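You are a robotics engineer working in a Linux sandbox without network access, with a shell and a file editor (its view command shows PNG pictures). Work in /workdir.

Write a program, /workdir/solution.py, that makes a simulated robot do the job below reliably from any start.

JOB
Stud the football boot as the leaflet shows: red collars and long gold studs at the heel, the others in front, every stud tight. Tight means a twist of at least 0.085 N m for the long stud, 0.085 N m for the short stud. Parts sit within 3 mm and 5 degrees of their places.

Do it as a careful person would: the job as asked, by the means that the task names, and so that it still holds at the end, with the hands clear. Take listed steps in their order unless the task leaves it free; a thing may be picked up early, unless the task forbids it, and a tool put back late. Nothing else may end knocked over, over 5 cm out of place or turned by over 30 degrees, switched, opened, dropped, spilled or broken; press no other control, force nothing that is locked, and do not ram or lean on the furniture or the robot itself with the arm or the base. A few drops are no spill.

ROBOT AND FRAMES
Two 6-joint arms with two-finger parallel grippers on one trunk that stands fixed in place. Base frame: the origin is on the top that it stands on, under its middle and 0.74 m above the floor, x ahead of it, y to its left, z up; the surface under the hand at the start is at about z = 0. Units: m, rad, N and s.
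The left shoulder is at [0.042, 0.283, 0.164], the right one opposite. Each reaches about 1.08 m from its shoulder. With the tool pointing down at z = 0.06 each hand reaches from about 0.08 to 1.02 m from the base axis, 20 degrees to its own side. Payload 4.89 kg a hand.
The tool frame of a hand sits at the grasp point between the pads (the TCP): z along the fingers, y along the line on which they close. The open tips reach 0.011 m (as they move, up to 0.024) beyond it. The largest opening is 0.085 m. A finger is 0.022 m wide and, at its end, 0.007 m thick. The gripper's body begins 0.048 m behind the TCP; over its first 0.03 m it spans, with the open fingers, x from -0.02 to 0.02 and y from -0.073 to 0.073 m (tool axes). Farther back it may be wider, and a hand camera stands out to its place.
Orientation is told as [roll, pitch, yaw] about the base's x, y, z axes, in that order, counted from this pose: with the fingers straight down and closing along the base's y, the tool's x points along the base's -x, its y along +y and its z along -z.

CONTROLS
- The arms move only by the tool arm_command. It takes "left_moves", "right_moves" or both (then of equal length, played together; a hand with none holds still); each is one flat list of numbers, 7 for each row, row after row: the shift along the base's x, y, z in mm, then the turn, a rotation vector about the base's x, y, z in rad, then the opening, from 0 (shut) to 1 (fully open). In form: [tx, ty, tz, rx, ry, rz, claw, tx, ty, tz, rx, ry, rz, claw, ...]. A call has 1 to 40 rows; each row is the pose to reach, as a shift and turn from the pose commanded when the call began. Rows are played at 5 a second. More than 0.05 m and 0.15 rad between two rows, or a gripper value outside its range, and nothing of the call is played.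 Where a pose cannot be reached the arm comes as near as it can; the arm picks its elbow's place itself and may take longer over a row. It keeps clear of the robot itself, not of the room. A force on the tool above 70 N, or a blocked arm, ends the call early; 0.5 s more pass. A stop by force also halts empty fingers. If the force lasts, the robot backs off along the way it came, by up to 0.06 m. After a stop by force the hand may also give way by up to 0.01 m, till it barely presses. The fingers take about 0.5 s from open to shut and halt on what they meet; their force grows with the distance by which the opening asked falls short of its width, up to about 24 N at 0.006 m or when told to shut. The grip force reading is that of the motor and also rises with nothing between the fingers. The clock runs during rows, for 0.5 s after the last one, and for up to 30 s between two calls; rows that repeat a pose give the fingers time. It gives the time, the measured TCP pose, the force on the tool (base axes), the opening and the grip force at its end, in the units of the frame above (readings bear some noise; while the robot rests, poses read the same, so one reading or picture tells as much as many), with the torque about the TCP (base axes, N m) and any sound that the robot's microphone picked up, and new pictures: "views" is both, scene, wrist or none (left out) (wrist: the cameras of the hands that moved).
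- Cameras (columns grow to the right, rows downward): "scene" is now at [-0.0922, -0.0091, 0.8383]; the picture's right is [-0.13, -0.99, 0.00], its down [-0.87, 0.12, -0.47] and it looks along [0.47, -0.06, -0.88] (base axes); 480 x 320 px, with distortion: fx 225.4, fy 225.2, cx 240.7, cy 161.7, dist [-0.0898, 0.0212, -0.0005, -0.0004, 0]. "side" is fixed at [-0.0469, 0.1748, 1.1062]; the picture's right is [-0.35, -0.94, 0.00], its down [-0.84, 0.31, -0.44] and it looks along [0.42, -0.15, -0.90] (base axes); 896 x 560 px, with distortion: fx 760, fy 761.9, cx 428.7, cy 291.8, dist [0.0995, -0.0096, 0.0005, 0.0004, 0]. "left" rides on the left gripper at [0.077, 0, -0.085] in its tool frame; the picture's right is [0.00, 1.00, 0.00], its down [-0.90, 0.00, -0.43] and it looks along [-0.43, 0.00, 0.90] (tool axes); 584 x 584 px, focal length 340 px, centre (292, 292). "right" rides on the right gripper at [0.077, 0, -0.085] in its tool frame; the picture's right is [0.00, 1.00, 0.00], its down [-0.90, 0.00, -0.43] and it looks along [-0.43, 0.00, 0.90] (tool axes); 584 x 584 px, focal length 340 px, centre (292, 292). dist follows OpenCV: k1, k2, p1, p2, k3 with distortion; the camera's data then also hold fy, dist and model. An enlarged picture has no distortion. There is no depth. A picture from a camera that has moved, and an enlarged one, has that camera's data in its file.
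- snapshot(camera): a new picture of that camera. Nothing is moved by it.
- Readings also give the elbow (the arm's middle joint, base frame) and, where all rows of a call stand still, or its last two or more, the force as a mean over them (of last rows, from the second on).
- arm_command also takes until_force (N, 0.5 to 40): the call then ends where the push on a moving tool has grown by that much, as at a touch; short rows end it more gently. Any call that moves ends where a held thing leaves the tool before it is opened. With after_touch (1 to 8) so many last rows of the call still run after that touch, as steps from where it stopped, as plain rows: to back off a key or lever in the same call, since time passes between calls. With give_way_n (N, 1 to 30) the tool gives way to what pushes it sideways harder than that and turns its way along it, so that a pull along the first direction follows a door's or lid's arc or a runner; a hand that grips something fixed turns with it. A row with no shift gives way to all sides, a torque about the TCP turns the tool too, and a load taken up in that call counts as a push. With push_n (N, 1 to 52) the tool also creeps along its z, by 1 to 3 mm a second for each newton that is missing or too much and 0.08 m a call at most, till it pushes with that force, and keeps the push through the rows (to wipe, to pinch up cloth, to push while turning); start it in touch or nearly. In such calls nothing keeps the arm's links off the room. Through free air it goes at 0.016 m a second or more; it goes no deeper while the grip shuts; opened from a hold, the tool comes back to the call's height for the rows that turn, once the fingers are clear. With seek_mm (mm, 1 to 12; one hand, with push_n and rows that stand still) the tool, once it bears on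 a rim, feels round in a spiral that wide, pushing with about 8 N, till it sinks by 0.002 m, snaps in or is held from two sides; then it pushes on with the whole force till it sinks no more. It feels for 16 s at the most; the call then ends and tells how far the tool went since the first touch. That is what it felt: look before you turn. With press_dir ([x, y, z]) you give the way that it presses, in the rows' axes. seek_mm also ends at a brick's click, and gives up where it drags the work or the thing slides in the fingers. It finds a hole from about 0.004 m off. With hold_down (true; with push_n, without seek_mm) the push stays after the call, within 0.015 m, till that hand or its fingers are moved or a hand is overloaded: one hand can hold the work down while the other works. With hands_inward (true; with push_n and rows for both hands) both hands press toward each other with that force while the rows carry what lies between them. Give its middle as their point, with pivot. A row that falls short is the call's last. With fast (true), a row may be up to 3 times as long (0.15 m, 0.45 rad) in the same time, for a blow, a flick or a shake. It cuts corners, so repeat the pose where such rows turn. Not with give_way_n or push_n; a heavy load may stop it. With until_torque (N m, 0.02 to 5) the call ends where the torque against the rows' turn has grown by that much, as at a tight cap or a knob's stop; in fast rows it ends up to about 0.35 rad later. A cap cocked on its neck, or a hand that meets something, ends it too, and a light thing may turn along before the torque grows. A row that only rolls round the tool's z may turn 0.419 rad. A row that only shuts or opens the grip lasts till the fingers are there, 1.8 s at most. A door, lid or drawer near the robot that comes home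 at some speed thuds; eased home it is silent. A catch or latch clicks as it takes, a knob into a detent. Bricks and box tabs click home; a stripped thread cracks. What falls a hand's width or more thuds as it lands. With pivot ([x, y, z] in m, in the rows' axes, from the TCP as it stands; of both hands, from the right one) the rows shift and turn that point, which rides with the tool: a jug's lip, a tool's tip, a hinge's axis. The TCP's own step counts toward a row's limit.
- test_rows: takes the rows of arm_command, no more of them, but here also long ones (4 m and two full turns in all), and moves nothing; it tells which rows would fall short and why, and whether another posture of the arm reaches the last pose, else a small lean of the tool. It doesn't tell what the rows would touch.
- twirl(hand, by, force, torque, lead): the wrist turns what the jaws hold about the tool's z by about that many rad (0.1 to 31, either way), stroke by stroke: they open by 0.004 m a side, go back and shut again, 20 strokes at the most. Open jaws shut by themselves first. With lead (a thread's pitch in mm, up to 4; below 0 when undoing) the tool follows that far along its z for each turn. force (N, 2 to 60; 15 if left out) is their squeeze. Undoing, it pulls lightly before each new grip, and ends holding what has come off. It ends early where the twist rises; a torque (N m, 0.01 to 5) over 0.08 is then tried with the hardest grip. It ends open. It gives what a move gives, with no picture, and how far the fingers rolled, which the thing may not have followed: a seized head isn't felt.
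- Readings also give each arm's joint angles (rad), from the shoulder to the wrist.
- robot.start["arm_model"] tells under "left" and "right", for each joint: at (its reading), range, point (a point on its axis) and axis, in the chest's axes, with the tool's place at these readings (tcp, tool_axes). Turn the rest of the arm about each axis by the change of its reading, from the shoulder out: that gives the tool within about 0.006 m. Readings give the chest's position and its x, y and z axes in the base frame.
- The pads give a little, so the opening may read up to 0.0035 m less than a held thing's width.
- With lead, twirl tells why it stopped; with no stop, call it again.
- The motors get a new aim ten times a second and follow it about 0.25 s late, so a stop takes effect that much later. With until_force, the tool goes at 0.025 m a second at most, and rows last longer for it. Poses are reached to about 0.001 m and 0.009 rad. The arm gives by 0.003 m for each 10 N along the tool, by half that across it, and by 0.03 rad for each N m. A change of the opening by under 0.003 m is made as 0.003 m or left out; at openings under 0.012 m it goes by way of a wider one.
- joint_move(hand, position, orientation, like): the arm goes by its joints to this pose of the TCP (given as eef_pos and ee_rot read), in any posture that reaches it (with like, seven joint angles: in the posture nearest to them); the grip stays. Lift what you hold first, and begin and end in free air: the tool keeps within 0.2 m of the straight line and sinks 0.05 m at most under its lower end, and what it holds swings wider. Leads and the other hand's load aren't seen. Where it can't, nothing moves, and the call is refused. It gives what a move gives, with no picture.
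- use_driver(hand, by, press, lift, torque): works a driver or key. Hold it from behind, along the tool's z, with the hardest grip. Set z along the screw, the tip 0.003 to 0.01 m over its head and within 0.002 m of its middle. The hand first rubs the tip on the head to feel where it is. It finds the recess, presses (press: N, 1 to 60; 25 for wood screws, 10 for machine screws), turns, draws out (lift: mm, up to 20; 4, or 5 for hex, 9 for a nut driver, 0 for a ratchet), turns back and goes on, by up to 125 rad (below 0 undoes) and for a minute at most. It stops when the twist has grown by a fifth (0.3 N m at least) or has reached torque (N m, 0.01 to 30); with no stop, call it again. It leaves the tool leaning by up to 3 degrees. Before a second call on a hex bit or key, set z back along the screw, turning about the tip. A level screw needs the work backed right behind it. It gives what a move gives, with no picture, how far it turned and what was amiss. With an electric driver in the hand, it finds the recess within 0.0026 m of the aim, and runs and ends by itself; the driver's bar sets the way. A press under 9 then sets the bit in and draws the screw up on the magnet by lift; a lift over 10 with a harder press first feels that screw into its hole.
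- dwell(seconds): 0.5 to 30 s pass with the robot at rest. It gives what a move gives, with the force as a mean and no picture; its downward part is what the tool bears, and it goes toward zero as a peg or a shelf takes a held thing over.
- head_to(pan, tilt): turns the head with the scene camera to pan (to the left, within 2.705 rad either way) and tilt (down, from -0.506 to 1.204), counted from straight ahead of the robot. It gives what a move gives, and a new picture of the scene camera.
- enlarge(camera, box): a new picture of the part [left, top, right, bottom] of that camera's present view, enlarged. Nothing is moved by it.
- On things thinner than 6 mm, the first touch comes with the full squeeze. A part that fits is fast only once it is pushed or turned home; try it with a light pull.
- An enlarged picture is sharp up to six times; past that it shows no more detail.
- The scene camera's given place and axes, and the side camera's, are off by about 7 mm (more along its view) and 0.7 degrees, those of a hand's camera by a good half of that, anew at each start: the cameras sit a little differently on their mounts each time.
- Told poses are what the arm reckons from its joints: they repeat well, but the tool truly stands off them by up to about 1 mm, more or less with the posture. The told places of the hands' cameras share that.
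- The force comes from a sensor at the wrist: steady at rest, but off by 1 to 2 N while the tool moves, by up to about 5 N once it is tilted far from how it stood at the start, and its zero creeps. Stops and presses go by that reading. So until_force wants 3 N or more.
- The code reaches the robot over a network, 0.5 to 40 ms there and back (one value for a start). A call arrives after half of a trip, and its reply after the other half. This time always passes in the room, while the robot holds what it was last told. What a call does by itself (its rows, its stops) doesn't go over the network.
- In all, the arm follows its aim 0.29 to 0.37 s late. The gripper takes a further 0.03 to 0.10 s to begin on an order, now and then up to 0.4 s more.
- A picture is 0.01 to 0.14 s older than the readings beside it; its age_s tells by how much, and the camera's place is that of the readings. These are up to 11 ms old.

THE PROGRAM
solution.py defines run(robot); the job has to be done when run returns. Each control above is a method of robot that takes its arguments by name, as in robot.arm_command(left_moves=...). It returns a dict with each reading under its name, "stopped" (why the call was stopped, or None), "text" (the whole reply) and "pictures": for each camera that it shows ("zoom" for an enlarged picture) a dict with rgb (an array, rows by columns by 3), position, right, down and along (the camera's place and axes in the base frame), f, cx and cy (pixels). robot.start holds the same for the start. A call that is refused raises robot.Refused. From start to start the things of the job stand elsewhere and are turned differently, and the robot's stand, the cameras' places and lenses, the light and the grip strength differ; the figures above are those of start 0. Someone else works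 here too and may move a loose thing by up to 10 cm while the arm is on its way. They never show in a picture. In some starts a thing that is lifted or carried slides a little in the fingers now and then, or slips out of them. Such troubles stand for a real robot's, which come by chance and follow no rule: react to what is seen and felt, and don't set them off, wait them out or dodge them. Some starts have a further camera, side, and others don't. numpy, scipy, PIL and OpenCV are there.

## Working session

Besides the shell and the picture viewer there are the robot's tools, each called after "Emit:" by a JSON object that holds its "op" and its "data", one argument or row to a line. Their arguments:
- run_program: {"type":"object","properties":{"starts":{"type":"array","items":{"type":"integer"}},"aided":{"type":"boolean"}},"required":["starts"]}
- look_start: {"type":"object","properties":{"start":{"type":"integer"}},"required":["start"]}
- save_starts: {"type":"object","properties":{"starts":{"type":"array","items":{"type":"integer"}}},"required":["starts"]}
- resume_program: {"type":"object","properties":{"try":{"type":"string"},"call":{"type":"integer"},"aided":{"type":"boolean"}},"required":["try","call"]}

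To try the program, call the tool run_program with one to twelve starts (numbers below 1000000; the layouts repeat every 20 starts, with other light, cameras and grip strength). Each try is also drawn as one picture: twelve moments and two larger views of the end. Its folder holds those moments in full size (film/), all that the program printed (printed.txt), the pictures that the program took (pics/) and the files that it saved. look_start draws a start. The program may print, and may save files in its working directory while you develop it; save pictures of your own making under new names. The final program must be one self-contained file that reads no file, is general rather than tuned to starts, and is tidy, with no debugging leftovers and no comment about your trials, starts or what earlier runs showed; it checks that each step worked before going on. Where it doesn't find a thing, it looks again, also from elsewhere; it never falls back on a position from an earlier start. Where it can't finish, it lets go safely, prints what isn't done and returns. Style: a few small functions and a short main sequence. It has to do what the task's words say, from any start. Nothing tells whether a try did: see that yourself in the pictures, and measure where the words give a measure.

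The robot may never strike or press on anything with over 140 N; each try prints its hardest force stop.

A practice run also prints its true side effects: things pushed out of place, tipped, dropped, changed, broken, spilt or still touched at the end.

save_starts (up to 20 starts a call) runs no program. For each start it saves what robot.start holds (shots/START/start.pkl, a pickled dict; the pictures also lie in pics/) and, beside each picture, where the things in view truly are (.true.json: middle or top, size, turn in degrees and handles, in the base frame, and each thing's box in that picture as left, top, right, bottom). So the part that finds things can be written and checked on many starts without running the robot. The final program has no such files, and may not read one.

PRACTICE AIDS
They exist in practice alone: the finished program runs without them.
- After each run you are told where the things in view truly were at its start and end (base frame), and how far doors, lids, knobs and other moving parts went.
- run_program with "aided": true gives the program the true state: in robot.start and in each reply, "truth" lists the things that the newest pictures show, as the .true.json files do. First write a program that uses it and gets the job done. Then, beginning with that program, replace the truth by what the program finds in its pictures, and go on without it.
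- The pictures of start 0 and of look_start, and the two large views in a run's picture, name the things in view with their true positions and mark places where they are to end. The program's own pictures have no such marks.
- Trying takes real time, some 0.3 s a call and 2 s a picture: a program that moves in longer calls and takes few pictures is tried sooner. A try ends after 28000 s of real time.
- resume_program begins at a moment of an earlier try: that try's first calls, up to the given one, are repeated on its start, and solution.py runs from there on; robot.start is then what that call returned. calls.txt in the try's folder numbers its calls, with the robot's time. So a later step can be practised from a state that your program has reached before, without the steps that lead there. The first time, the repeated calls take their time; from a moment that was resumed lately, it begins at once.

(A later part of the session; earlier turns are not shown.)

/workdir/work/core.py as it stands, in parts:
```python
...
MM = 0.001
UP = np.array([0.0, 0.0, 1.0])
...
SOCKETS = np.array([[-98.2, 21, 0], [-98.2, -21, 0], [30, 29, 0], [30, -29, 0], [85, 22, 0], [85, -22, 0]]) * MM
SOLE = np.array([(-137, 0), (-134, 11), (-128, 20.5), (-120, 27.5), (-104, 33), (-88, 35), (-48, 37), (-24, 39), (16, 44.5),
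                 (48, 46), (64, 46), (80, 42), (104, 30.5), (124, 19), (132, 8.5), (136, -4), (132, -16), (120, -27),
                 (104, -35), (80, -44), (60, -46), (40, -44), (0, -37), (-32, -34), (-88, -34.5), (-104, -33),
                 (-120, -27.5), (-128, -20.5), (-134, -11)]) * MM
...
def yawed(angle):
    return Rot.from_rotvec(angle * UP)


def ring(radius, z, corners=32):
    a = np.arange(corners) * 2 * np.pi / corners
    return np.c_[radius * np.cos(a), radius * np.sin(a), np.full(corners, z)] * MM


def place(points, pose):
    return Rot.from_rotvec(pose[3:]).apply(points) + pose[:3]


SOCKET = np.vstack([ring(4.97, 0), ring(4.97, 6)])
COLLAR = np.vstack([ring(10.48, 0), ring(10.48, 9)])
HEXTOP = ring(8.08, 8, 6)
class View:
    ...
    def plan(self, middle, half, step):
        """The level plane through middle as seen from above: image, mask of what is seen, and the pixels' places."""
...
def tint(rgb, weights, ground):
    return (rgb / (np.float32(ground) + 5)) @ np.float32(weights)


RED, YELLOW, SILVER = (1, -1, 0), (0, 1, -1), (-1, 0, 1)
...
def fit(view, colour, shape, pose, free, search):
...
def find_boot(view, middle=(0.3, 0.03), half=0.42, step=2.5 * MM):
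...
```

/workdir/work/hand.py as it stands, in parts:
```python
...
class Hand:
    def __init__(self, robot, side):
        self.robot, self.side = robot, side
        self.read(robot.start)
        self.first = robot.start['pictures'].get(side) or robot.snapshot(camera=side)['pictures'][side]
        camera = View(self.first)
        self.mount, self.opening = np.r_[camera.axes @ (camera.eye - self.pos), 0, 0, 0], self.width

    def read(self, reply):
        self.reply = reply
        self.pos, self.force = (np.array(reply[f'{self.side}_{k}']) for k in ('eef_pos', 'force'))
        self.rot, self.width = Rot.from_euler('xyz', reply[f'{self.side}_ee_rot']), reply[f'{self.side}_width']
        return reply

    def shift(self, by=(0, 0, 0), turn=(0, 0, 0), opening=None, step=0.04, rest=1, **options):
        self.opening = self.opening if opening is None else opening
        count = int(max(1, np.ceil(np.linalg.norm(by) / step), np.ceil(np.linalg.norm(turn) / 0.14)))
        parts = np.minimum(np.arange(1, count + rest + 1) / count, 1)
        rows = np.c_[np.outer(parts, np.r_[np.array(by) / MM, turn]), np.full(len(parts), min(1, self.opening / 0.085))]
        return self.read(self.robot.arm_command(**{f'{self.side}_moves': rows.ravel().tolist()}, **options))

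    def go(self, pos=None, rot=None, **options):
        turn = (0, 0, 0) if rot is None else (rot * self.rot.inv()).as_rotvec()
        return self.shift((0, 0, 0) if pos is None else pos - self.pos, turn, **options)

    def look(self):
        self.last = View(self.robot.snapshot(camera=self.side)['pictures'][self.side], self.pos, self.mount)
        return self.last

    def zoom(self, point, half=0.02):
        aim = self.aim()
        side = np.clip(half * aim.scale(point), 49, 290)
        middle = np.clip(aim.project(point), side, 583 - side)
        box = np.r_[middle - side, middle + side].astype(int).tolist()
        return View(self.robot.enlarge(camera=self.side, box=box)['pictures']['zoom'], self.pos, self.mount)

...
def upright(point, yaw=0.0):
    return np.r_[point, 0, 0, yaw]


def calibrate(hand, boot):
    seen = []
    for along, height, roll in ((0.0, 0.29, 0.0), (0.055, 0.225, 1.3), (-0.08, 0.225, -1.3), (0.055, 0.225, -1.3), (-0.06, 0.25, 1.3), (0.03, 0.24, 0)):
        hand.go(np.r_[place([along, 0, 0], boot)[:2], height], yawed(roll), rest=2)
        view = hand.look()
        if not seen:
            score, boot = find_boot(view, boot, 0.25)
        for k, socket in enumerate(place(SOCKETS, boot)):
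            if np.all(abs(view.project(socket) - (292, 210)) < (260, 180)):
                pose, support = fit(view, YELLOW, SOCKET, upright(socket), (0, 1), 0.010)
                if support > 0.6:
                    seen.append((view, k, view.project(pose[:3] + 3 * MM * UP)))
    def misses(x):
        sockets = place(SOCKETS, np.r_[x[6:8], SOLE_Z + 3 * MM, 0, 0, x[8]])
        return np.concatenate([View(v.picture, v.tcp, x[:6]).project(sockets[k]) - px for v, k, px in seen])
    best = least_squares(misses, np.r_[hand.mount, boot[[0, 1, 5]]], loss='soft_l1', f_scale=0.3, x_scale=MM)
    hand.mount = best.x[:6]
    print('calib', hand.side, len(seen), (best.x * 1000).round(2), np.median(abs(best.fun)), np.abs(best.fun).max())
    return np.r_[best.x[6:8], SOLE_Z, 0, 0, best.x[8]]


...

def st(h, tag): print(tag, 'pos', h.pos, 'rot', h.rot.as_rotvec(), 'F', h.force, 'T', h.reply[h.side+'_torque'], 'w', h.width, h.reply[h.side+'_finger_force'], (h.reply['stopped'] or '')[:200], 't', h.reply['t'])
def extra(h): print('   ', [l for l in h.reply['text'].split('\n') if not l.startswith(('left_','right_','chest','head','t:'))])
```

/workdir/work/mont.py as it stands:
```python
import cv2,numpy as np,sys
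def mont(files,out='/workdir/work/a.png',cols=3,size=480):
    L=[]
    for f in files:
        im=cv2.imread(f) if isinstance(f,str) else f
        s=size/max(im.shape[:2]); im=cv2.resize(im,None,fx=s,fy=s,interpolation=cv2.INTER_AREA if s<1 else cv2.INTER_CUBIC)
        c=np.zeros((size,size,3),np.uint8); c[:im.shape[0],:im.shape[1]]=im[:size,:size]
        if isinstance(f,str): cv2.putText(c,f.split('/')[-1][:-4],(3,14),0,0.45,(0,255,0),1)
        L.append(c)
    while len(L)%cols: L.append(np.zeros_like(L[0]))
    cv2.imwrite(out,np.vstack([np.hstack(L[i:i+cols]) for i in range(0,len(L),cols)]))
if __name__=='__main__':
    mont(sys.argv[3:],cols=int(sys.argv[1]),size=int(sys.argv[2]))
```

View /workdir/work/a.png

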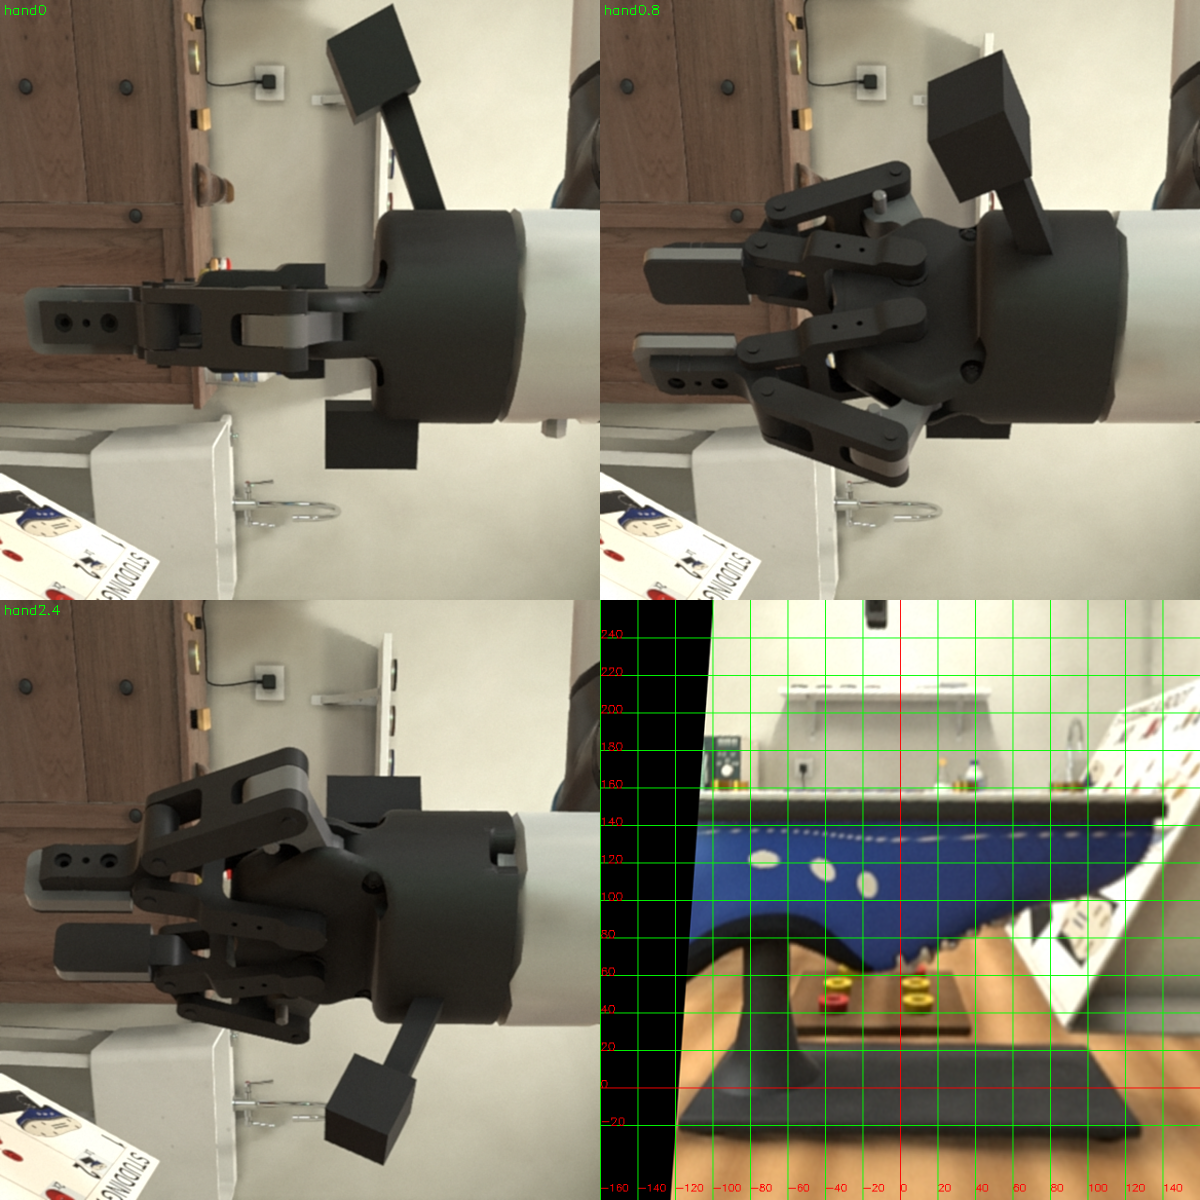

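```bash
cd /workdir; cat > work/v1.py <<'E'

from collections import namedtuple
Kind = namedtuple('Kind', 'name side colour shape rest width gap')
def dome(top): return np.vstack([ring(6.8, 8), ring(5.9, top - 3), ring(4.5, top - 1), ring(2, top)])
REDC = Kind('red collar', 'left', RED, COLLAR, 9 * MM, 21 * MM, 31 * MM)
YELC = Kind('yellow collar', 'left', YELLOW, COLLAR, 9 * MM, 21 * MM, 31 * MM)
LONG = Kind('long stud', 'right', YELLOW, np.vstack([ring(8.08, 0, 6), HEXTOP, dome(17)]), 20 * MM, 14 * MM, 24 * MM)
SHORT = Kind('short stud', 'right', SILVER, np.vstack([HEXTOP, dome(13)]), 20 * MM, 14 * MM, 24 * MM)
TIP = 0.0235
HIGH = 0.30

def candidates(view, kind, middle):
    step = MM
    rgb, seen, grid = view.plan(np.r_[middle[:2], kind.rest + 8 * MM], 0.22, step)
    ground = cv2.medianBlur(rgb, 45)
    t = np.clip(tint(rgb, kind.colour, ground), -0.1, 0.5) * seen
    r = kind.width / 2 / step
    d = np.hypot(*np.mgrid[-20:21, -20:21])
    inside = (d < r) & (d > (5 if kind.width > 0.02 else -1)); outside = (d > r + 4) & (d < r + 9)
    score = cv2.filter2D(t, -1, inside / inside.sum()) - 2 * cv2.filter2D(abs(t), -1, outside / outside.sum())
    out = []
    for _ in range(8):
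        _, s, _, (u, v) = cv2.minMaxLoc(score)
        out.append((s, grid[v, u] - 8 * MM * UP)); cv2.circle(score, (u, v), 15, -9, -1)
    return out

def measure(hand, kind, point, search):
    view = hand.zoom(point + 6 * MM * UP, 0.022)
    if kind.width > 0.02:
        return fit(view, kind.colour, kind.shape, upright(point), (0, 1), search)
    return max((fit(view, kind.colour, kind.shape, upright(point, a), (0, 1, 5), search) for a in (0, 0.35, 0.7)), key=lambda f: f[1])

BODY = np.vstack([ring(41, z, 16) for z in (100, 130, 160)] + [np.array([(x, y, z) for x, ys, zs in ((-98, (-18, 18), (88, 115)), (59, (-16, 16), (85, 120)), (-16, (-68, 68), (40, 75)), (16, (-68, 68), (40, 75))) for y in ys for z in zs]) * MM])

def clearance(boot, point, rot):
    local = Rot.from_rotvec(boot[3:]).inv().apply(rot.apply(BODY + TIP * UP) + point - boot[:3])
    return min(-cv2.pointPolygonTest(np.float32(SOLE), tuple(p[:2]), True) for p in local)

def grip_turn(boot, pose, kind):
    yaws = np.radians(np.arange(-120, 121, 15)) if kind.width > 0.02 else (pose[5] + np.pi / 6) % (np.pi / 3) - np.pi / 6 + np.pi / 3 * np.arange(-2, 3)
    options = [(abs(y) + 10 * abs(l) + 1000 * max(0, 0.012 - clearance(boot, pose[:3], yawed(y) * Rot.from_euler('y', l))), y, l) for y in yaws for l in (0, 0.1, -0.1, 0.2, -0.2)]
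    c, y, l = min(options); print('   grip', round(c, 2), round(y, 2), l)
    return yawed(y) * Rot.from_euler('y', l)

def pick(hand, kind, boot):
    out = 1 if hand.side == 'left' else -1
    middle = np.array([0.33, boot[1] + out * 0.27, HIGH])
    hand.go(middle, yawed(0), opening=0.085)
    hand.tag = 'survey ' + kind.name
    found = candidates(hand.look(), kind, middle - (0.04, 0, 0))
    print('   cands', [(round(s, 2), p[:2].round(3).tolist()) for s, p in found[:5]])
    for s, point in found[:3]:
        hand.tag = 'far ' + kind.name
        pose, support = measure(hand, kind, point, 0.004); print('   far', pose, round(support, 2))
        if support > 0.45: break
    else: return None
    rot = grip_turn(boot, pose, kind)
    back = rot.apply(UP) * TIP
    hand.go(np.r_[(pose[:3] + back)[:2], HIGH], rot, opening=kind.gap)
    hand.go(pose[:3] + back + 0.04 * UP)
    hand.tag = 'near ' + kind.name
    pose, support = measure(hand, kind, pose[:3], 0.004); print('   near', pose, round(support, 2))
    if support < 0.4:
        hand.go(np.r_[hand.pos[:2], HIGH]); return None
    hand.go(pose[:3] + back + 0.02 * UP)
    hand.shift(-0.03 * UP, until_force=3); print('   touch', hand.pos - pose[:3] - back)
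    hand.shift(1.2 * MM * UP); hand.shift(opening=0)
    held = hand.rot.inv().apply(pose[:3] - hand.pos); held[1] = 0; tilt = hand.rot
    print('   grip', hand.width, hand.reply[hand.side + '_finger_force'], held)
    hand.tag = 'gripped ' + kind.name; hand.zoom(hand.pos + hand.rot.apply(held) + 6 * MM * UP)
    hand.shift(0.02 * UP, step=0.01)
    hand.go(np.r_[hand.pos[:2], HIGH - 0.02])
    print('   lifted', hand.width)
    return held, tilt

def put(hand, kind, boot, k, held, tilt):
    yaw = tilt.as_euler('ZYX')[0]
    rot = yawed((0 if kind.width > 0.02 else 1.5) - yaw) * tilt
    hand.go(np.r_[boot[:2], HIGH - 0.02], rot)
    hand.tag = 'boot'
    score, new = find_boot(hand.look(), boot, 0.28); print('   boot', round(score, 2), new - boot, hand.width)
    if np.linalg.norm(new[:2] - boot[:2]) > 0.006 or abs((new[5] - boot[5] + np.pi) % (2 * np.pi) - np.pi) > 0.06:
        print('   BOOT MOVED'); boot[:] = new
    if abs(hand.width - kind.width) > 0.003:
        print('   LOST'); return False
    socket = place(SOCKETS, boot)[k]
    hand.go(socket + 0.045 * UP - rot.apply(held))
    hand.tag = 'held ' + kind.name; hand.zoom(hand.pos + hand.rot.apply(held) + 6 * MM * UP)
    print('   truth', [(t['centre'], t['tilt'], (np.array(t['centre']) - hand.pos).round(4).tolist()) for t in hand.truth if np.linalg.norm(np.array(t['centre']) - hand.pos) < 0.035 and 'tilt' in t])
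    hand.tag = 'target ' + kind.name
    if kind.width > 0.02: pose, support = fit(hand.zoom(socket), YELLOW, SOCKET, upright(socket), (0, 1), 0.006)
    else: pose, support = fit(hand.zoom(socket), RED if k < 2 else YELLOW, COLLAR, upright(socket), (0, 1), 0.006)
    print('   target', pose[:3] - socket, round(support, 2), hand.width)
    if abs(hand.width - kind.width) > 0.003:
        print('   LOST'); return False
    height = lambda: (hand.pos + hand.rot.apply(held) - pose[:3]) / MM
    hand.go(pose[:3] + (0.012 if kind.width > 0.02 else 0.020) * UP - rot.apply(held))
    hand.shift(-0.016 * UP, until_force=3); print('   down', height())
    if kind.width > 0.02:
        if height()[2] > 3:
            hand.shift(push_n=6, seek_mm=3, press_dir=[0, 0, -1]); print('   seek', height())
        hand.shift(opening=kind.gap)
    else:
        hand.shift(turn=-3.0 * UP, push_n=5, press_dir=[0, 0, -1], pivot=hand.rot.apply(held).tolist()); print('   roll', height(), hand.force)
        hand.shift(0.005 * UP, until_force=3, step=0.001); print('   pull', height())
        hand.shift(opening=kind.gap)
        hand.go(pose[:3] + (height()[2] * MM + TIP + 1.5 * MM) * UP, yawed(-1.5))
        held = -(TIP + 1.5 * MM) * UP
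        for _ in range(3):
            r = hand.read(hand.robot.twirl(hand=hand.side, by=20, force=15, torque=0.12, lead=0.8)); print('   twirl', height(), r.get('fingers rolled'), r['stopped'], hand.rot.as_rotvec())
            if r['stopped']: break
    hand.shift(0.045 * UP, opening=kind.gap)
    hand.tag = 'done ' + kind.name; hand.zoom(socket + 0.008 * UP)
    hand.go(np.r_[hand.pos[:2], HIGH])
    return True

def park(hand, boot):
    hand.go(np.r_[hand.pos[:2], max(HIGH, hand.pos[2])])
    hand.go(np.array([0.30, boot[1] + (0.40 if hand.side == 'left' else -0.40), 0.33]), yawed(0))

def run(robot):
    hands = {s: Hand(robot, s) for s in ('left', 'right')}
    _, boot = find_boot(View(robot.start['pictures']['scene']))
    for h in hands.values(): park(h, boot)
    for s in ('right', 'left'):
        hands[s].read(robot.dwell(seconds=0.5)); hands[s].tag = 'calib'
        boot = calibrate(hands[s], boot); park(hands[s], boot)
    for kind, sockets in ((REDC, (0, 1)), (LONG, (0, 1)), (YELC, (2, 3, 4, 5)), (SHORT, (2, 3, 4, 5))):
        hand = hands[kind.side]
        for k in sockets:
            for attempt in range(2):
                print(kind.name, k, 't', hand.reply['t'])
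                got = pick(hand, kind, boot)
                if got and put(hand, kind, boot, k, *got): break
        park(hand, boot)
E
cat > work/dev.py <<'E'


# ---- development harness ----
import pickle as _pickle, time as _time, inspect as _inspect, builtins as _b
np.set_printoptions(suppress=True, linewidth=200, precision=4)
_LOG = []
class _Spy:
    def __init__(s, robot):
        s._r, s.start, s.Refused, s.n, s.truth = robot, robot.start, robot.Refused, 0, []
    def __getattr__(s, name):
        def call(**kw):
            s.n += 1
            r = getattr(s._r, name)(**kw)
            fr = _inspect.stack(0)
            who = [f.function for f in fr[1:7]]
            h = next((f.frame.f_locals['self'] for f in fr[1:4] if isinstance(f.frame.f_locals.get('self'), Hand)), None)
            if r.get('pictures'): s.truth = r.get('truth', [])
            if h is not None: h.truth = s.truth
            _LOG.append(dict(n=s.n, call=name, who=who, kw={k: v for k, v in kw.items() if not k.endswith('moves')}, tag=getattr(h, 'tag', None),
                             side=getattr(h, 'side', None), pos=getattr(h, 'pos', None), rot=h.rot.as_rotvec() if h is not None else None,
                             mount=getattr(h, 'mount', None), reply={k: v for k, v in r.items() if k not in ('pictures',)}))
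            if r.get('stopped') and 'as much as was asked' not in r['stopped'] and name != 'twirl': _b.print('   !! call', s.n, who[:4], r['stopped'][:250])
            snd = [l for l in r['text'].split('\n') if 'sound' in l or 'heard' in l]
            if snd: _b.print('   !! call', s.n, who[:4], snd)
            return r
        return call
_run = run
def run(robot):
    t0 = _time.time()
    try:
        _run(_Spy(robot))
    finally:
        _pickle.dump(_LOG, open('log.pkl', 'wb')); _b.print('real time', round(_time.time() - t0))
E
sed -i 's/if support > 0.6:/if support > 0.4:/' work/hand.py
cat work/core.py work/hand.py work/v1.py work/dev.py > solution.py
```

```text
(no output)
```

Emit:
{"op": "run_program", "data": {
  "starts": [1],
  "aided": true
}}

```text
start 1: the program ran to its end; ended at 674 s after 368 calls; force stops 0; side effects: none; picture: runs/011_start1/film.png
truly, at the start (base frame, m): football boot middle [0.352, 0.093, 0.086], turned -82.0 degrees; red stud collar middle [0.348, 0.377, 0.014], turned -171.0 degrees; red stud collar middle [0.324, 0.275, 0.014], turned -49.0 degrees; yellow stud collar middle [0.305, 0.375, 0.014], turned -90.0 degrees; yellow stud collar middle [0.305, 0.33, 0.014], turned -90.0 degrees; yellow stud collar middle [0.365, 0.33, 0.014], turned -90.0 degrees; yellow stud collar middle [0.365, 0.285, 0.014], turned -90.0 degrees; long stud middle [0.309, -0.192, 0.025], turned -88.0 degrees; long stud middle [0.371, -0.235, 0.025], turned -88.0 degrees; short stud middle [0.308, -0.147, 0.023], turned -88.0 degrees; short stud middle [0.368, -0.145, 0.023], turned -88.0 degrees; short stud middle [0.369, -0.19, 0.023], turned -88.0 degrees; short stud middle [0.311, -0.237, 0.023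], turned -88.0 degrees; boot leaflet middle [0.57, 0.38, 0.133], turned -91.0 degrees; stud board middle [0.339, -0.191, 0.01], turned -88.0 degrees; collar board middle [0.335, 0.33, 0.005], turned -90.0 degrees
truly, at the end (base frame, m): football boot middle [0.352, 0.093, 0.086], turned -82.0 degrees; red stud collar middle [0.348, 0.377, 0.014], turned -171.0 degrees; red stud collar middle [0.324, 0.275, 0.014], turned -49.0 degrees; yellow stud collar middle [0.385, 0.067, 0.17], turned -90.0 degrees; yellow stud collar middle [0.328, 0.059, 0.17], turned -90.0 degrees; yellow stud collar middle [0.385, 0.012, 0.17], turned -90.0 degrees; yellow stud collar middle [0.343, 0.006, 0.17], turned -119.0 degrees; long stud middle [0.33, 0.222, 0.172], turned 155.0 degrees; long stud middle [0.325, 0.188, 0.178], turned -6.0 degrees; short stud middle [0.291, 0.232, 0.007], turned -3.0 degrees; short stud middle [0.628, 0.16, 0.007], turned -109.0 degrees; short stud middle [0.412, 0.251, 0.007], turned 157.0 degrees; short stud middle [0.459, 0.322, 0.007], turned 88.0 degrees; stud board middle [0.339, -0.191, 0.01], turned -88.0 degrees; collar board middle [0.335, 0.33, 0.005], turned -90.0 degrees; boot leaflet middle [0.59, 0.376, 0.133], turned -87.0 degrees
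3 t 555.3
   cands [(0.36, [0.311, -0.237]), (0.36, [0.369, -0.19]), (0.35, [0.367, -0.144]), (0.25, [0.484, 0.065]), (0.22, [0.495, 0.107])]
   far [ 0.3109 -0.2374  0.02    0.      0.      0.0369] 1.0
   grip 0.04 0.04 0
   near [ 0.3114 -0.2368  0.02    0.      0.      0.0382] 1.0
   touch [0.0008 0.0005 0.0004]
   grip 0.014 21.9 [-0.0006  0.     -0.0247]
   lifted 0.014
   boot 0.43 [0.1    0.06   0.     0.     0.     3.2987] 0.014
   BOOT MOVED
   truth [([0.538, 0.231, 0.213], 0, [0.0, -0.0013, -0.0216])]
   target [0.0065 0.0035 0.    ] 0.11 0.014
   down [ 0.2273 -0.2642  4.7986]
   roll [  0.031    0.2468 -20.6014] [-1.1  0.6  2.6]
   pull [  0.1817   0.2434 -16.5014]
   twirl [ -0.0789  -0.437  -16.3996] 0.0 the jaws are shut, and hold nothing [-0.0054 -0.0025 -1.502 ]
short stud 4 t 593.9
   cands [(0.35, [0.369, -0.19]), (0.34, [0.367, -0.145]), (0.29, [0.491, 0.122]), (0.27, [0.483, 0.024]), (0.26, [0.496, 0.066])]
   far [ 0.3693 -0.1901  0.02    0.      0.      0.0399] 1.0
   grip 0.04 0.04 0
   near [ 0.3697 -0.1896  0.02    0.      0.      0.037 ] 1.0
   touch [ 0.0002 -0.0002  0.0003]
   grip 0.014 22.2 [-0.0001  0.     -0.0249]
   lifted 0.014
   boot 0.35 [ 0.0575  0.      0.      0.      0.     -2.5656] 0.014
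   BOOT MOVED
   truth [([0.589, 0.244, 0.25], 0, [0.0001, -0.0002, -0.0225])]
   target [-0.0052  0.0028  0.    ] 0.0 0.014
   down [-42.3356 -74.6829  63.0999]
   roll [-42.7278 -74.7371  40.5   ] [-0.3  1.   2.5]
   pull [-42.5279 -74.8374  44.6   ]
   twirl [-35.8979 -62.8155  44.4001] 0.0 the jaws are shut, and hold nothing [-0.0031 -0.0001 -1.503 ]
short stud 5 t 631.4
   cands [(0.34, [0.367, -0.145]), (0.28, [0.492, 0.123]), (0.27, [0.484, 0.025]), (0.26, [0.497, 0.067]), (0.2, [0.428, 0.181])]
   far [ 0.3679 -0.1448  0.02    0.      0.      0.0384] 1.0
   grip 0.04 0.04 0
   near [ 0.3682 -0.1448  0.02    0.      0.      0.037 ] 1.0
   touch [ 0.0002 -0.      0.0004]
   grip 0.014 21.6 [-0.      0.     -0.0247]
   lifted 0.014
   boot 0.36 [-0.065   0.005   0.      0.      0.      3.7176] 0.014
   BOOT MOVED
   truth [([0.577, 0.148, 0.213], 0, [0.0003, -0.0003, -0.0218])]
   target [-0.0039 -0.0002  0.    ] 0.04 0.014
   down [ 0.4104 -0.294   4.1012]
   roll [  0.21    -0.5231 -28.2995] [-0.4  0.5  0.8]
   pull [  0.31    -0.6232 -23.2995]
   !! call 361 ['shift', 'put', 'run', 'run'] ['heard: thud']
   twirl [  0.034    0.4666 -23.8   ] 0.0 the jaws are shut, and hold nothing [ 0.0016 -0.0015 -1.503 ]
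real time 1217
```

```bash
cd /workdir/runs/011_start1; cut -c1-190 printed.txt
```

```text
calib right 26 [  -2.66  -33.19 -106.16    0.1    -4.65    2.04  352.45   92.69 4850.5 ] 0.09684075360792122 0.4255972559300858
calib left 25 [   3.21  -34.78 -115.45    3.19    0.88    1.24  351.71   93.2  4850.92] 0.375583364749275 1.3449075045468248
red collar 0 t 65.2
   cands [(0.4, [0.323, 0.274]), (0.37, [0.348, 0.376]), (0.08, [0.51, 0.521]), (0.01, [0.507, 0.295]), (0.0, [0.443, 0.279])]
   far [0.3235 0.2743 0.009  0.     0.     0.    ] 0.97
   grip 2.52 -0.52 -0.2
   near [0.3231 0.2748 0.009  0.     0.     0.    ] 1.0
   touch [0.0003 0.0003 0.0162]
   grip 0.0 17.3 [-0.0034  0.     -0.04  ]
   lifted 0.0
   boot 0.67 [0.     0.     0.     0.     0.     0.0186] 0.0
   LOST
red collar 0 t 80.6
   cands [(0.41, [0.322, 0.275]), (0.37, [0.348, 0.376]), (0.08, [0.51, 0.521]), (0.01, [0.182, 0.502]), (0.0, [0.372, 0.553])]
   far [0.3235 0.2742 0.009  0.     0.     0.    ] 0.99
   grip 2.52 -0.52 -0.2
   near [0.323  0.2747 0.009  0.     0.     0.    ] 1.0
   touch [ 0.0007 -0.0003  0.0152]
   grip 0.0 17.8 [-0.0039  0.     -0.0391]
   lifted 0.0
   boot 0.67 [0.     0.     0.     0.     0.     0.0186] 0.0
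   LOST
red collar 1 t 97.5
   cands [(0.41, [0.323, 0.274]), (0.38, [0.346, 0.376]), (0.08, [0.51, 0.521]), (0.0, [0.311, 0.583]), (0.0, [0.442, 0.275])]
   far [0.3235 0.2742 0.009  0.     0.     0.    ] 1.0
   grip 2.52 -0.52 -0.2
   near [0.3232 0.2749 0.009  0.     0.     0.    ] 1.0
   touch [0.0007 0.0001 0.0125]
   grip 0.0 18.2 [-0.0032  0.     -0.0368]
   lifted 0.0
   boot 0.68 [0.     0.     0.     0.     0.     0.0186] 0.0
   LOST
red collar 1 t 114.2
   cands [(0.41, [0.324, 0.274]), (0.38, [0.346, 0.376]), (0.08, [0.51, 0.521]), (0.01, [0.181, 0.502]), (0.0, [0.396, 0.229])]
   far [0.3235 0.2743 0.009  0.     0.     0.    ] 1.0
   grip 2.52 -0.52 -0.2
   near [0.3233 0.2747 0.009  0.     0.     0.    ] 1.0
   touch [0.0002 0.0005 0.0136]
   grip 0.0 16.8 [-0.0029  0.     -0.0378]
   lifted 0.0
   boot 0.68 [0.     0.     0.     0.     0.     0.0186] 0.0
   LOST
long stud 0 t 36.7
   cands [(0.43, [0.309, -0.192]), (0.42, [0.371, -0.235]), (0.26, [0.411, 0.02]), (0.07, [0.391, -0.385]), (0.05, [0.421, -0.333])]
   far [ 0.3093 -0.1921  0.02    0.      0.      0.0346] 1.0
   grip 0.03 0.03 0
   near [ 0.3093 -0.192   0.02    0.      0.      1.0852] 0.99
   touch [0.0006 0.0003 0.0004]
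   grip 0.014 22.1 [-0.0004  0.     -0.0249]
   lifted 0.014
   boot 0.41 [ 0.0025 -0.0025  0.      0.      0.     -0.0338] 0.014
   truth [([0.359, 0.194, 0.215], 0, [0.0001, 0.0002, -0.0198])]
   target [-0.0045  0.0017  0.    ] 0.07 0.014
   down [ 0.3139  0.1242 13.8   ]
   roll [ 0.3798  0.4247 13.7023] [ 1.4 -0.1  4.9]
   pull [ 0.2329  0.0716 16.4012]
   twirl [ 0.1889 -0.2506 16.3002] 0.0 the jaws are shut, and hold nothing [-0.0032  0.003  -1.505 ]
long stud 1 t 172.7
   cands [(0.42, [0.371, -0.235]), (0.26, [0.411, 0.021]), (0.07, [0.391, -0.385]), (0.04, [0.384, -0.026]), (0.04, [0.421, -0.333])]
   far [ 0.3708 -0.2347  0.02    0.      0.      0.0417] 0.99
   grip 0.04 0.04 0
   near [ 0.3711 -0.235   0.02    0.      0.      0.0382] 0.99
   touch [ 0.0001 -0.0001  0.0003]
   grip 0.014 21.7 [ 0.0001  0.     -0.0248]
   lifted 0.014
   boot 0.41 [ 0.0025 -0.0025  0.      0.      0.     -0.0338] 0.014
   truth [([0.317, 0.188, 0.216], 0, [0.0002, 0.0003, -0.0197])]
   target [0.0063 0.0016 0.    ] 0.1 0.014
   down [ 1.2822 -0.1296 12.9009]
   roll [ 1.326  -0.0501  7.7009] [ 2.9 -0.9  6.2]
   pull [ 1.3302 -0.1065  7.8007]
   twirl [ 2.3177 -1.8048  8.1031] 19.024 None [-0.0065 -0.0164 -1.6809]
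   twirl [ 2.4058 -1.1389  5.306 ] 18.85 None [-0.0076 -0.0235 -1.6758]
   twirl [ 2.0513 -0.7098  5.3125] 15.708 None [-0.0176 -0.031  -1.6767]
yellow collar 2 t 136.2
   cands [(0.45, [0.305, 0.374]), (0.43, [0.303, 0.329]), (0.42, [0.364, 0.331]), (0.41, [0.364, 0.283]), (0.1, [0.51, 0.566])]
   far [0.3045 0.3749 0.009  0.     0.     0.    ] 0.62
   grip 0.0 0.0 0
   near [0.3043 0.3746 0.009  0.     0.     0.    ] 1.0
   touch [ 0.0004  0.0003 -0.0005]
   grip 0.0209 21.6 [-0.0002  0.     -0.0238]
   lifted 0.0209
   boot 0.66 [ 0.     -0.0025  0.      0.      0.      0.0186] 0.0209
   truth [([0.385, 0.067, 0.215], 1, [0.0003, -0.0005, -0.019])]
   target [-0.0001 -0.0003  0.    ] 0.99 0.0209
   down [ 0.1582 -0.0876  0.1   ]
yellow collar 3 t 436.5
   cands [(0.44, [0.304, 0.33]), (0.42, [0.364, 0.33]), (0.42, [0.364, 0.283]), (0.09, [0.51, 0.566]), (0.05, [0.506, 0.524])]
   far [0.3047 0.3293 0.009  0.     0.     0.    ] 0.74
   grip 0.0 0.0 0
   near [0.3043 0.3298 0.009  0.     0.     0.    ] 1.0
   touch [ 0.001  -0.0001 -0.0006]
   grip 0.0209 21.1 [-0.0007  0.     -0.0239]
   lifted 0.0209
   boot 0.61 [ 0.     -0.0025  0.      0.      0.      0.0186] 0.0209
   truth [([0.328, 0.059, 0.214], 0, [0.0, -0.0008, -0.02])]
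   target [0.0001 0.     0.    ] 0.96 0.0209
   down [ 0.4763 -0.0688  0.0016]
yellow collar 4 t 462.2
   cands [(0.41, [0.364, 0.33]), (0.41, [0.364, 0.283]), (0.09, [0.51, 0.566]), (0.06, [0.507, 0.524]), (0.02, [0.365, 0.18])]
   far [0.3648 0.3292 0.009  0.     0.     0.    ] 0.58
   grip 0.0 0.0 0
   near [0.3645 0.3298 0.009  0.     0.     0.    ] 1.0
   touch [ 0.     -0.     -0.0004]
   grip 0.0209 22.0 [ 0.0001  0.     -0.0242]
   lifted 0.0209
   boot 0.55 [ 0.     -0.0025  0.      0.      0.      0.0186] 0.0209
   truth [([0.387, 0.012, 0.214], 0, [0.001, -0.0001, -0.0199])]
   target [-0.0001 -0.0001  0.    ] 0.99 0.0209
   down [-0.223   0.2225  0.0002]
yellow collar 5 t 487.7
   cands [(0.42, [0.364, 0.283]), (0.1, [0.51, 0.567]), (0.05, [0.506, 0.525]), (0.03, [0.362, 0.182]), (0.01, [0.311, 0.583])]
   far [0.3647 0.284  0.009  0.     0.     0.    ] 0.5
   grip 0.52 0.52 0
   near [0.3643 0.285  0.009  0.     0.     0.    ] 1.0
   touch [ 0.0001  0.     -0.0005]
   grip 0.0209 22.3 [-0.0003  0.     -0.0242]
   lifted 0.0209
   boot 0.5 [ 0.     -0.0025  0.      0.      0.      0.0186] 0.0209
   truth [([0.342, 0.006, 0.214], 0, [0.0005, 0.0001, -0.0194])]
   target [-0.0002  0.      0.    ] 0.96 0.0209
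   down [ 0.6434  0.0584 -0.1012]
short stud 2 t 411.9
   cands [(0.33, [0.306, -0.147]), (0.33, [0.367, -0.145]), (0.31, [0.369, -0.19]), (0.3, [0.31, -0.237]), (0.24, [0.391, 0.043])]
   far [ 0.3074 -0.1471  0.02    0.      0.      0.0407] 1.0
   grip 0.04 0.04 0
   near [ 0.3082 -0.147   0.02    0.      0.      0.0382] 1.0
   touch [-0.0004  0.0001  0.0004]
   grip 0.014 21.4 [ 0.0007  0.     -0.0249]
   lifted 0.014
   boot 0.4 [ 0.1275  0.0775  0.      0.      0.     -4.275 ] 0.014
   BOOT MOVED
   truth [([0.488, 0.21, 0.212], 0, [-0.0004, -0.0006, -0.0222])]
   target [0.0067 0.0055 0.    ] 0.14 0.014
   down [ 0.5585 -0.6273  4.5985]
   roll [ -0.1169  -0.367  -29.6024] [ 0.1 -0.3  0.3]
   pull [  0.0067  -0.1402 -24.5029]
   twirl [  0.0486   0.3928 -24.6996] 0.0 the jaws are shut, and hold nothing [ 0.0002 -0.0062 -1.505 ]
short stud 3 t 555.3
   cands [(0.36, [0.311, -0.237]), (0.36, [0.369, -0.19]), (0.35, [0.367, -0.144]), (0.25, [0.484, 0.065]), (0.22, [0.495, 0.107])]
   far [ 0.3109 -0.2374  0.02    0.      0.      0.0369] 1.0
   grip 0.04 0.04 0
   near [ 0.3114 -0.2368  0.02    0.      0.      0.0382] 1.0
   touch [0.0008 0.0005 0.0004]
   grip 0.014 21.9 [-0.0006  0.     -0.0247]
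   lifted 0.014
   boot 0.43 [0.1    0.06   0.     0.     0.     3.2987] 0.014
   BOOT MOVED
   truth [([0.538, 0.231, 0.213], 0, [0.0, -0.0013, -0.0216])]
   target [0.0065 0.0035 0.    ] 0.11 0.014
   down [ 0.2273 -0.2642  4.7986]
   roll [  0.031    0.2468 -20.6014] [-1.1  0.6  2.6]
   pull [  0.1817   0.2434 -16.5014]
   twirl [ -0.0789  -0.437  -16.3996] 0.0 the jaws are shut, and hold nothing [-0.0054 -0.0025 -1.502 ]
short stud 4 t 593.9
   cands [(0.35, [0.369, -0.19]), (0.34, [0.367, -0.145]), (0.29, [0.491, 0.122]), (0.27, [0.483, 0.024]), (0.26, [0.496, 0.066])]
   far [ 0.3693 -0.1901  0.02    0.      0.      0.0399] 1.0
   grip 0.04 0.04 0
   near [ 0.3697 -0.1896  0.02    0.      0.      0.037 ] 1.0
   touch [ 0.0002 -0.0002  0.0003]
   grip 0.014 22.2 [-0.0001  0.     -0.0249]
   lifted 0.014
   boot 0.35 [ 0.0575  0.      0.      0.      0.     -2.5656] 0.014
   BOOT MOVED
   truth [([0.589, 0.244, 0.25], 0, [0.0001, -0.0002, -0.0225])]
   target [-0.0052  0.0028  0.    ] 0.0 0.014
   down [-42.3356 -74.6829  63.0999]
   roll [-42.7278 -74.7371  40.5   ] [-0.3  1.   2.5]
   pull [-42.5279 -74.8374  44.6   ]
   twirl [-35.8979 -62.8155  44.4001] 0.0 the jaws are shut, and hold nothing [-0.0031 -0.0001 -1.503 ]
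short stud 5 t 631.4
   cands [(0.34, [0.367, -0.145]), (0.28, [0.492, 0.123]), (0.27, [0.484, 0.025]), (0.26, [0.497, 0.067]), (0.2, [0.428, 0.181])]
   far [ 0.3679 -0.1448  0.02    0.      0.      0.0384] 1.0
   grip 0.04 0.04 0
   near [ 0.3682 -0.1448  0.02    0.      0.      0.037 ] 1.0
   touch [ 0.0002 -0.      0.0004]
   grip 0.014 21.6 [-0.      0.     -0.0247]
   lifted 0.014
   boot 0.36 [-0.065   0.005   0.      0.      0.      3.7176] 0.014
   BOOT MOVED
   truth [([0.577, 0.148, 0.213], 0, [0.0003, -0.0003, -0.0218])]
   target [-0.0039 -0.0002  0.    ] 0.04 0.014
   down [ 0.4104 -0.294   4.1012]
   roll [  0.21    -0.5231 -28.2995] [-0.4  0.5  0.8]
   pull [  0.31    -0.6232 -23.2995]
   !! call 361 ['shift', 'put', 'run', 'run'] ['heard: thud']
   twirl [  0.034    0.4666 -23.8   ] 0.0 the jaws are shut, and hold nothing [ 0.0016 -0.0015 -1.503 ]
real time 1217
```

```bash
cd /workdir; cat > work/lg.py <<'E'
import sys,pickle,json,glob,os; sys.path.insert(0,'/workdir/work')
import numpy as np, cv2
from mont import mont
np.set_printoptions(suppress=True, linewidth=200, precision=4)
def rundir(n): return glob.glob(f'/workdir/runs/{int(n):03d}_*')[0]
def log(n): return pickle.load(open(rundir(n)+'/log.pkl','rb'))
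def pic(n,e):
    f=glob.glob(rundir(n)+f"/pics/{e['n']:03d}_*.png")[0]
    p={k:(np.array(v) if isinstance(v,list) else v) for k,v in json.load(open(f[:-4]+'.json')).items()}
    p['rgb']=cv2.imread(f)[:,:,::-1].copy(); p['file']=f; return p
def shots(n,tag=''): return [e for e in log(n) if e['call'] in('snapshot','enlarge') and (tag in (e['tag'] or '') or tag in ' '.join(e['who']))]
E
python3 - <<'E'
import sys; sys.path.insert(0,'work')
from lg import *
S=shots(11)
print(len(S), len(glob.glob(rundir(11)+'/pics/*.png')))
pick=[e for e in S if e['tag'] in('near red collar','gripped red collar')][:2]+[e for e in S if e['tag']=='boot'][4:5]+[e for e in S if e['tag']=='boot'][9:11]+[e for e in S if e['tag']=='survey short stud'][:1]+[e for e in S if e['tag'] in('near short stud','gripped short stud','held short stud')][:3]+[e for e in S if e['tag'] in('held long stud',)][:1]+[e for e in S if e['tag'] in('held yellow collar','done yellow collar')][:2]
mont([pic(11,e)['file'] for e in pick],cols=4,size=360)
for e in log(11)[30:48]: print(e['n'],e['call'],e['who'][:3],e['reply'].get('left_eef_pos'),e['reply'].get('left_force'),e['reply'].get('left_torque'),e['reply']['stopped'])
E
```

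```text
112 116Traceback (most recent call last):
  File "<stdin>", line 6, in <module>
  File "/workdir/work/lg.py", line 8, in pic
    f=glob.glob(rundir(n)+f"/pics/{e['n']:03d}_*.png")[0]
      ~~~~~~~~~~~~~~~~~~~~~~~~~~~~~~~~~~~~~~~~~~~~~~~~^^^
IndexError: list index out of range
```

View /workdir/work/a.png

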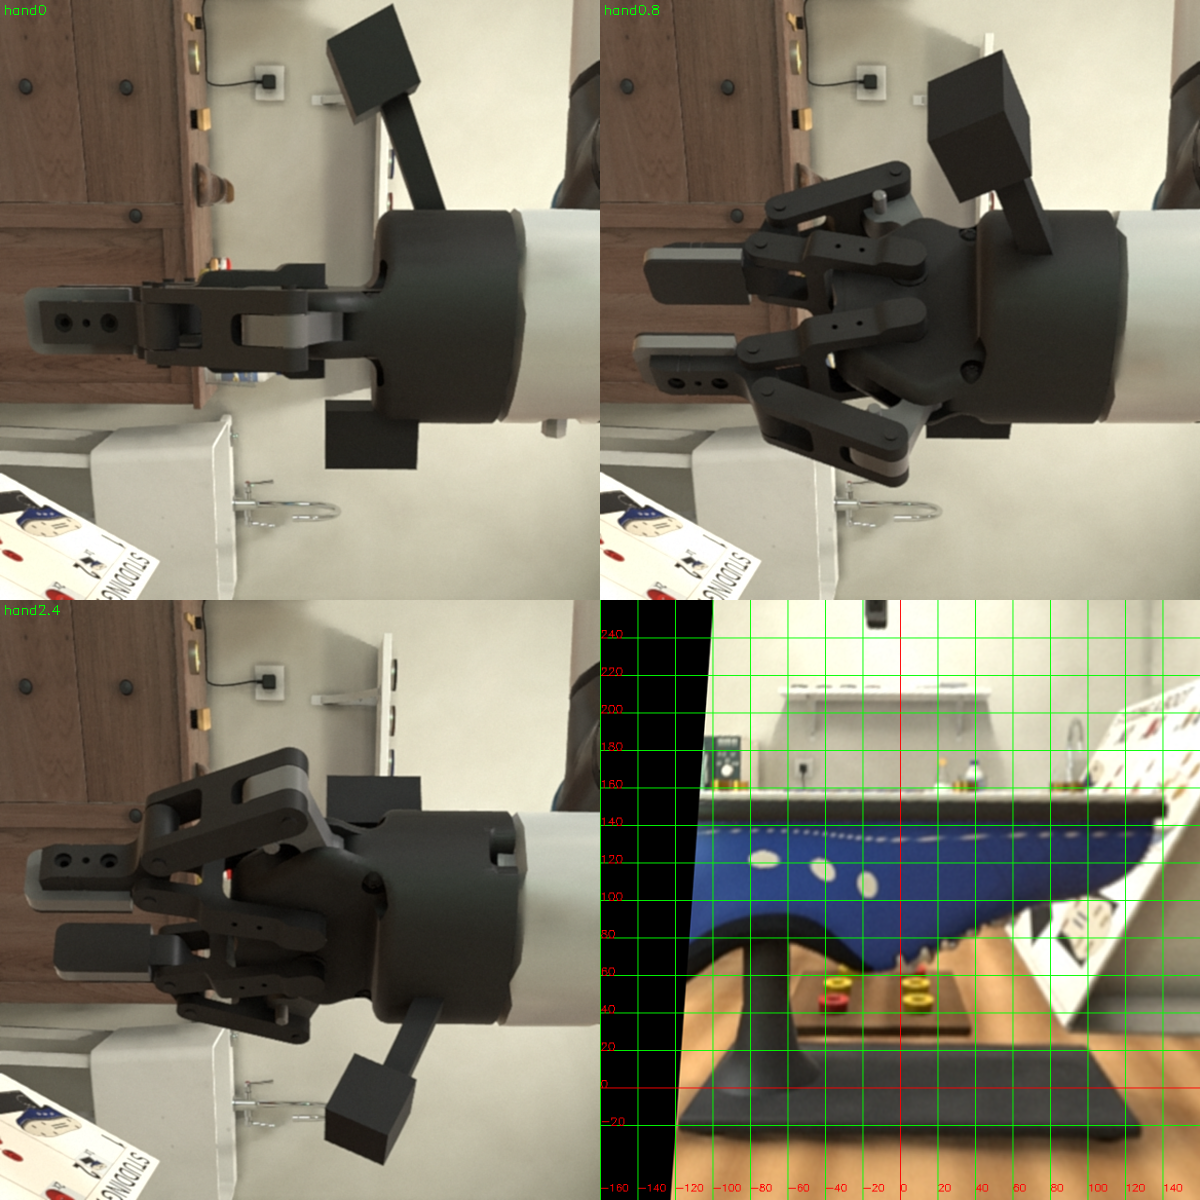

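```bash
cd /workdir; ls runs/011_start1/pics | sed -n '7,16p'; python3 - <<'E'
s=open('work/lg.py').read()
s=s.replace("def log(n): return pickle.load(open(rundir(n)+'/log.pkl','rb'))","""def log(n):
    L=pickle.load(open(rundir(n)+'/log.pkl','rb'))
    F=sorted(f for f in glob.glob(rundir(n)+'/pics/*.png') if not os.path.basename(f).startswith('000'))
    P=[e for e in L if e['call'] in('snapshot','enlarge','head_to')]
    for e,f in zip(P[::-1],F[::-1]): e['file']=f
    return L""").replace("""f=glob.glob(rundir(n)+f"/pics/{e['n']:03d}_*.png")[0]""","f=e['file']")
open('work/lg.py','w').write(s)
E
python3 - <<'E'
import sys; sys.path.insert(0,'work')
from lg import *
S=shots(11)
pick=[e for e in S if e['tag'] in('near red collar','gripped red collar')][:2]+[e for e in S if e['tag']=='boot'][4:5]+[e for e in S if e['tag']=='boot'][10:12]+[e for e in S if e['tag']=='survey short stud'][:1]+[e for e in S if e['tag'] in('near short stud','gripped short stud','held short stud')][:3]+[e for e in S if e['tag'] in('held long stud',)][:1]+[e for e in S if e['tag'] in('held yellow collar','done yellow collar')][:2]
mont([pic(11,e)['file'] for e in pick],cols=4,size=360)
for e in log(11)[36:48]: print(e['n'],e['call'],e['who'][:3],e['reply'].get('left_eef_pos'),e['reply'].get('left_force'),e['reply'].get('left_torque'),e['reply']['stopped'])
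E
```

```text
000_side.json
000_side.png
009_right.json
009_right.png
011_right.json
011_right.png
014_right.json
014_right.png
016_right.json
016_right.png
37 enlarge ['zoom', 'measure', 'pick'] None None None None
38 arm_command ['shift', 'go', 'pick'] [0.3196, 0.2771, 0.3001] [-0.7, 1.3, 0.5] [-0.17, -0.04, -0.04] None
39 arm_command ['shift', 'go', 'pick'] [0.3188, 0.2762, 0.0725] [0.0, 1.0, 1.5] [-0.12, 0.06, -0.01] None
40 enlarge ['zoom', 'measure', 'pick'] None None None None
41 arm_command ['shift', 'go', 'pick'] [0.3192, 0.2773, 0.0518] [-0.6, 0.6, 0.8] [-0.07, -0.03, -0.01] None
42 arm_command ['shift', 'pick', 'run'] [0.3194, 0.2774, 0.0482] [-0.2, 0.6, 1.0] [-0.07, 0.0, 0.0] None
43 arm_command ['shift', 'pick', 'run'] [0.3195, 0.2775, 0.049] [-0.2, 0.5, 1.1] [-0.05, 0.01, -0.01] None
44 arm_command ['shift', 'pick', 'run'] [0.3195, 0.2776, 0.0489] [-0.2, 0.5, 1.0] [-0.05, 0.01, -0.01] None
45 enlarge ['zoom', 'pick', 'run'] None None None None
46 arm_command ['shift', 'pick', 'run'] [0.3191, 0.2777, 0.0697] [0.1, 0.9, 0.7] [-0.1, 0.04, -0.04] None
47 arm_command ['shift', 'go', 'pick'] [0.3189, 0.2777, 0.2793] [-0.2, 1.0, 1.1] [-0.11, 0.02, -0.02] None
48 arm_command ['shift', 'go', 'put'] [0.3521, 0.0923, 0.2803] [-0.9, 0.5, 0.8] [-0.09, -0.07, -0.04] None
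```

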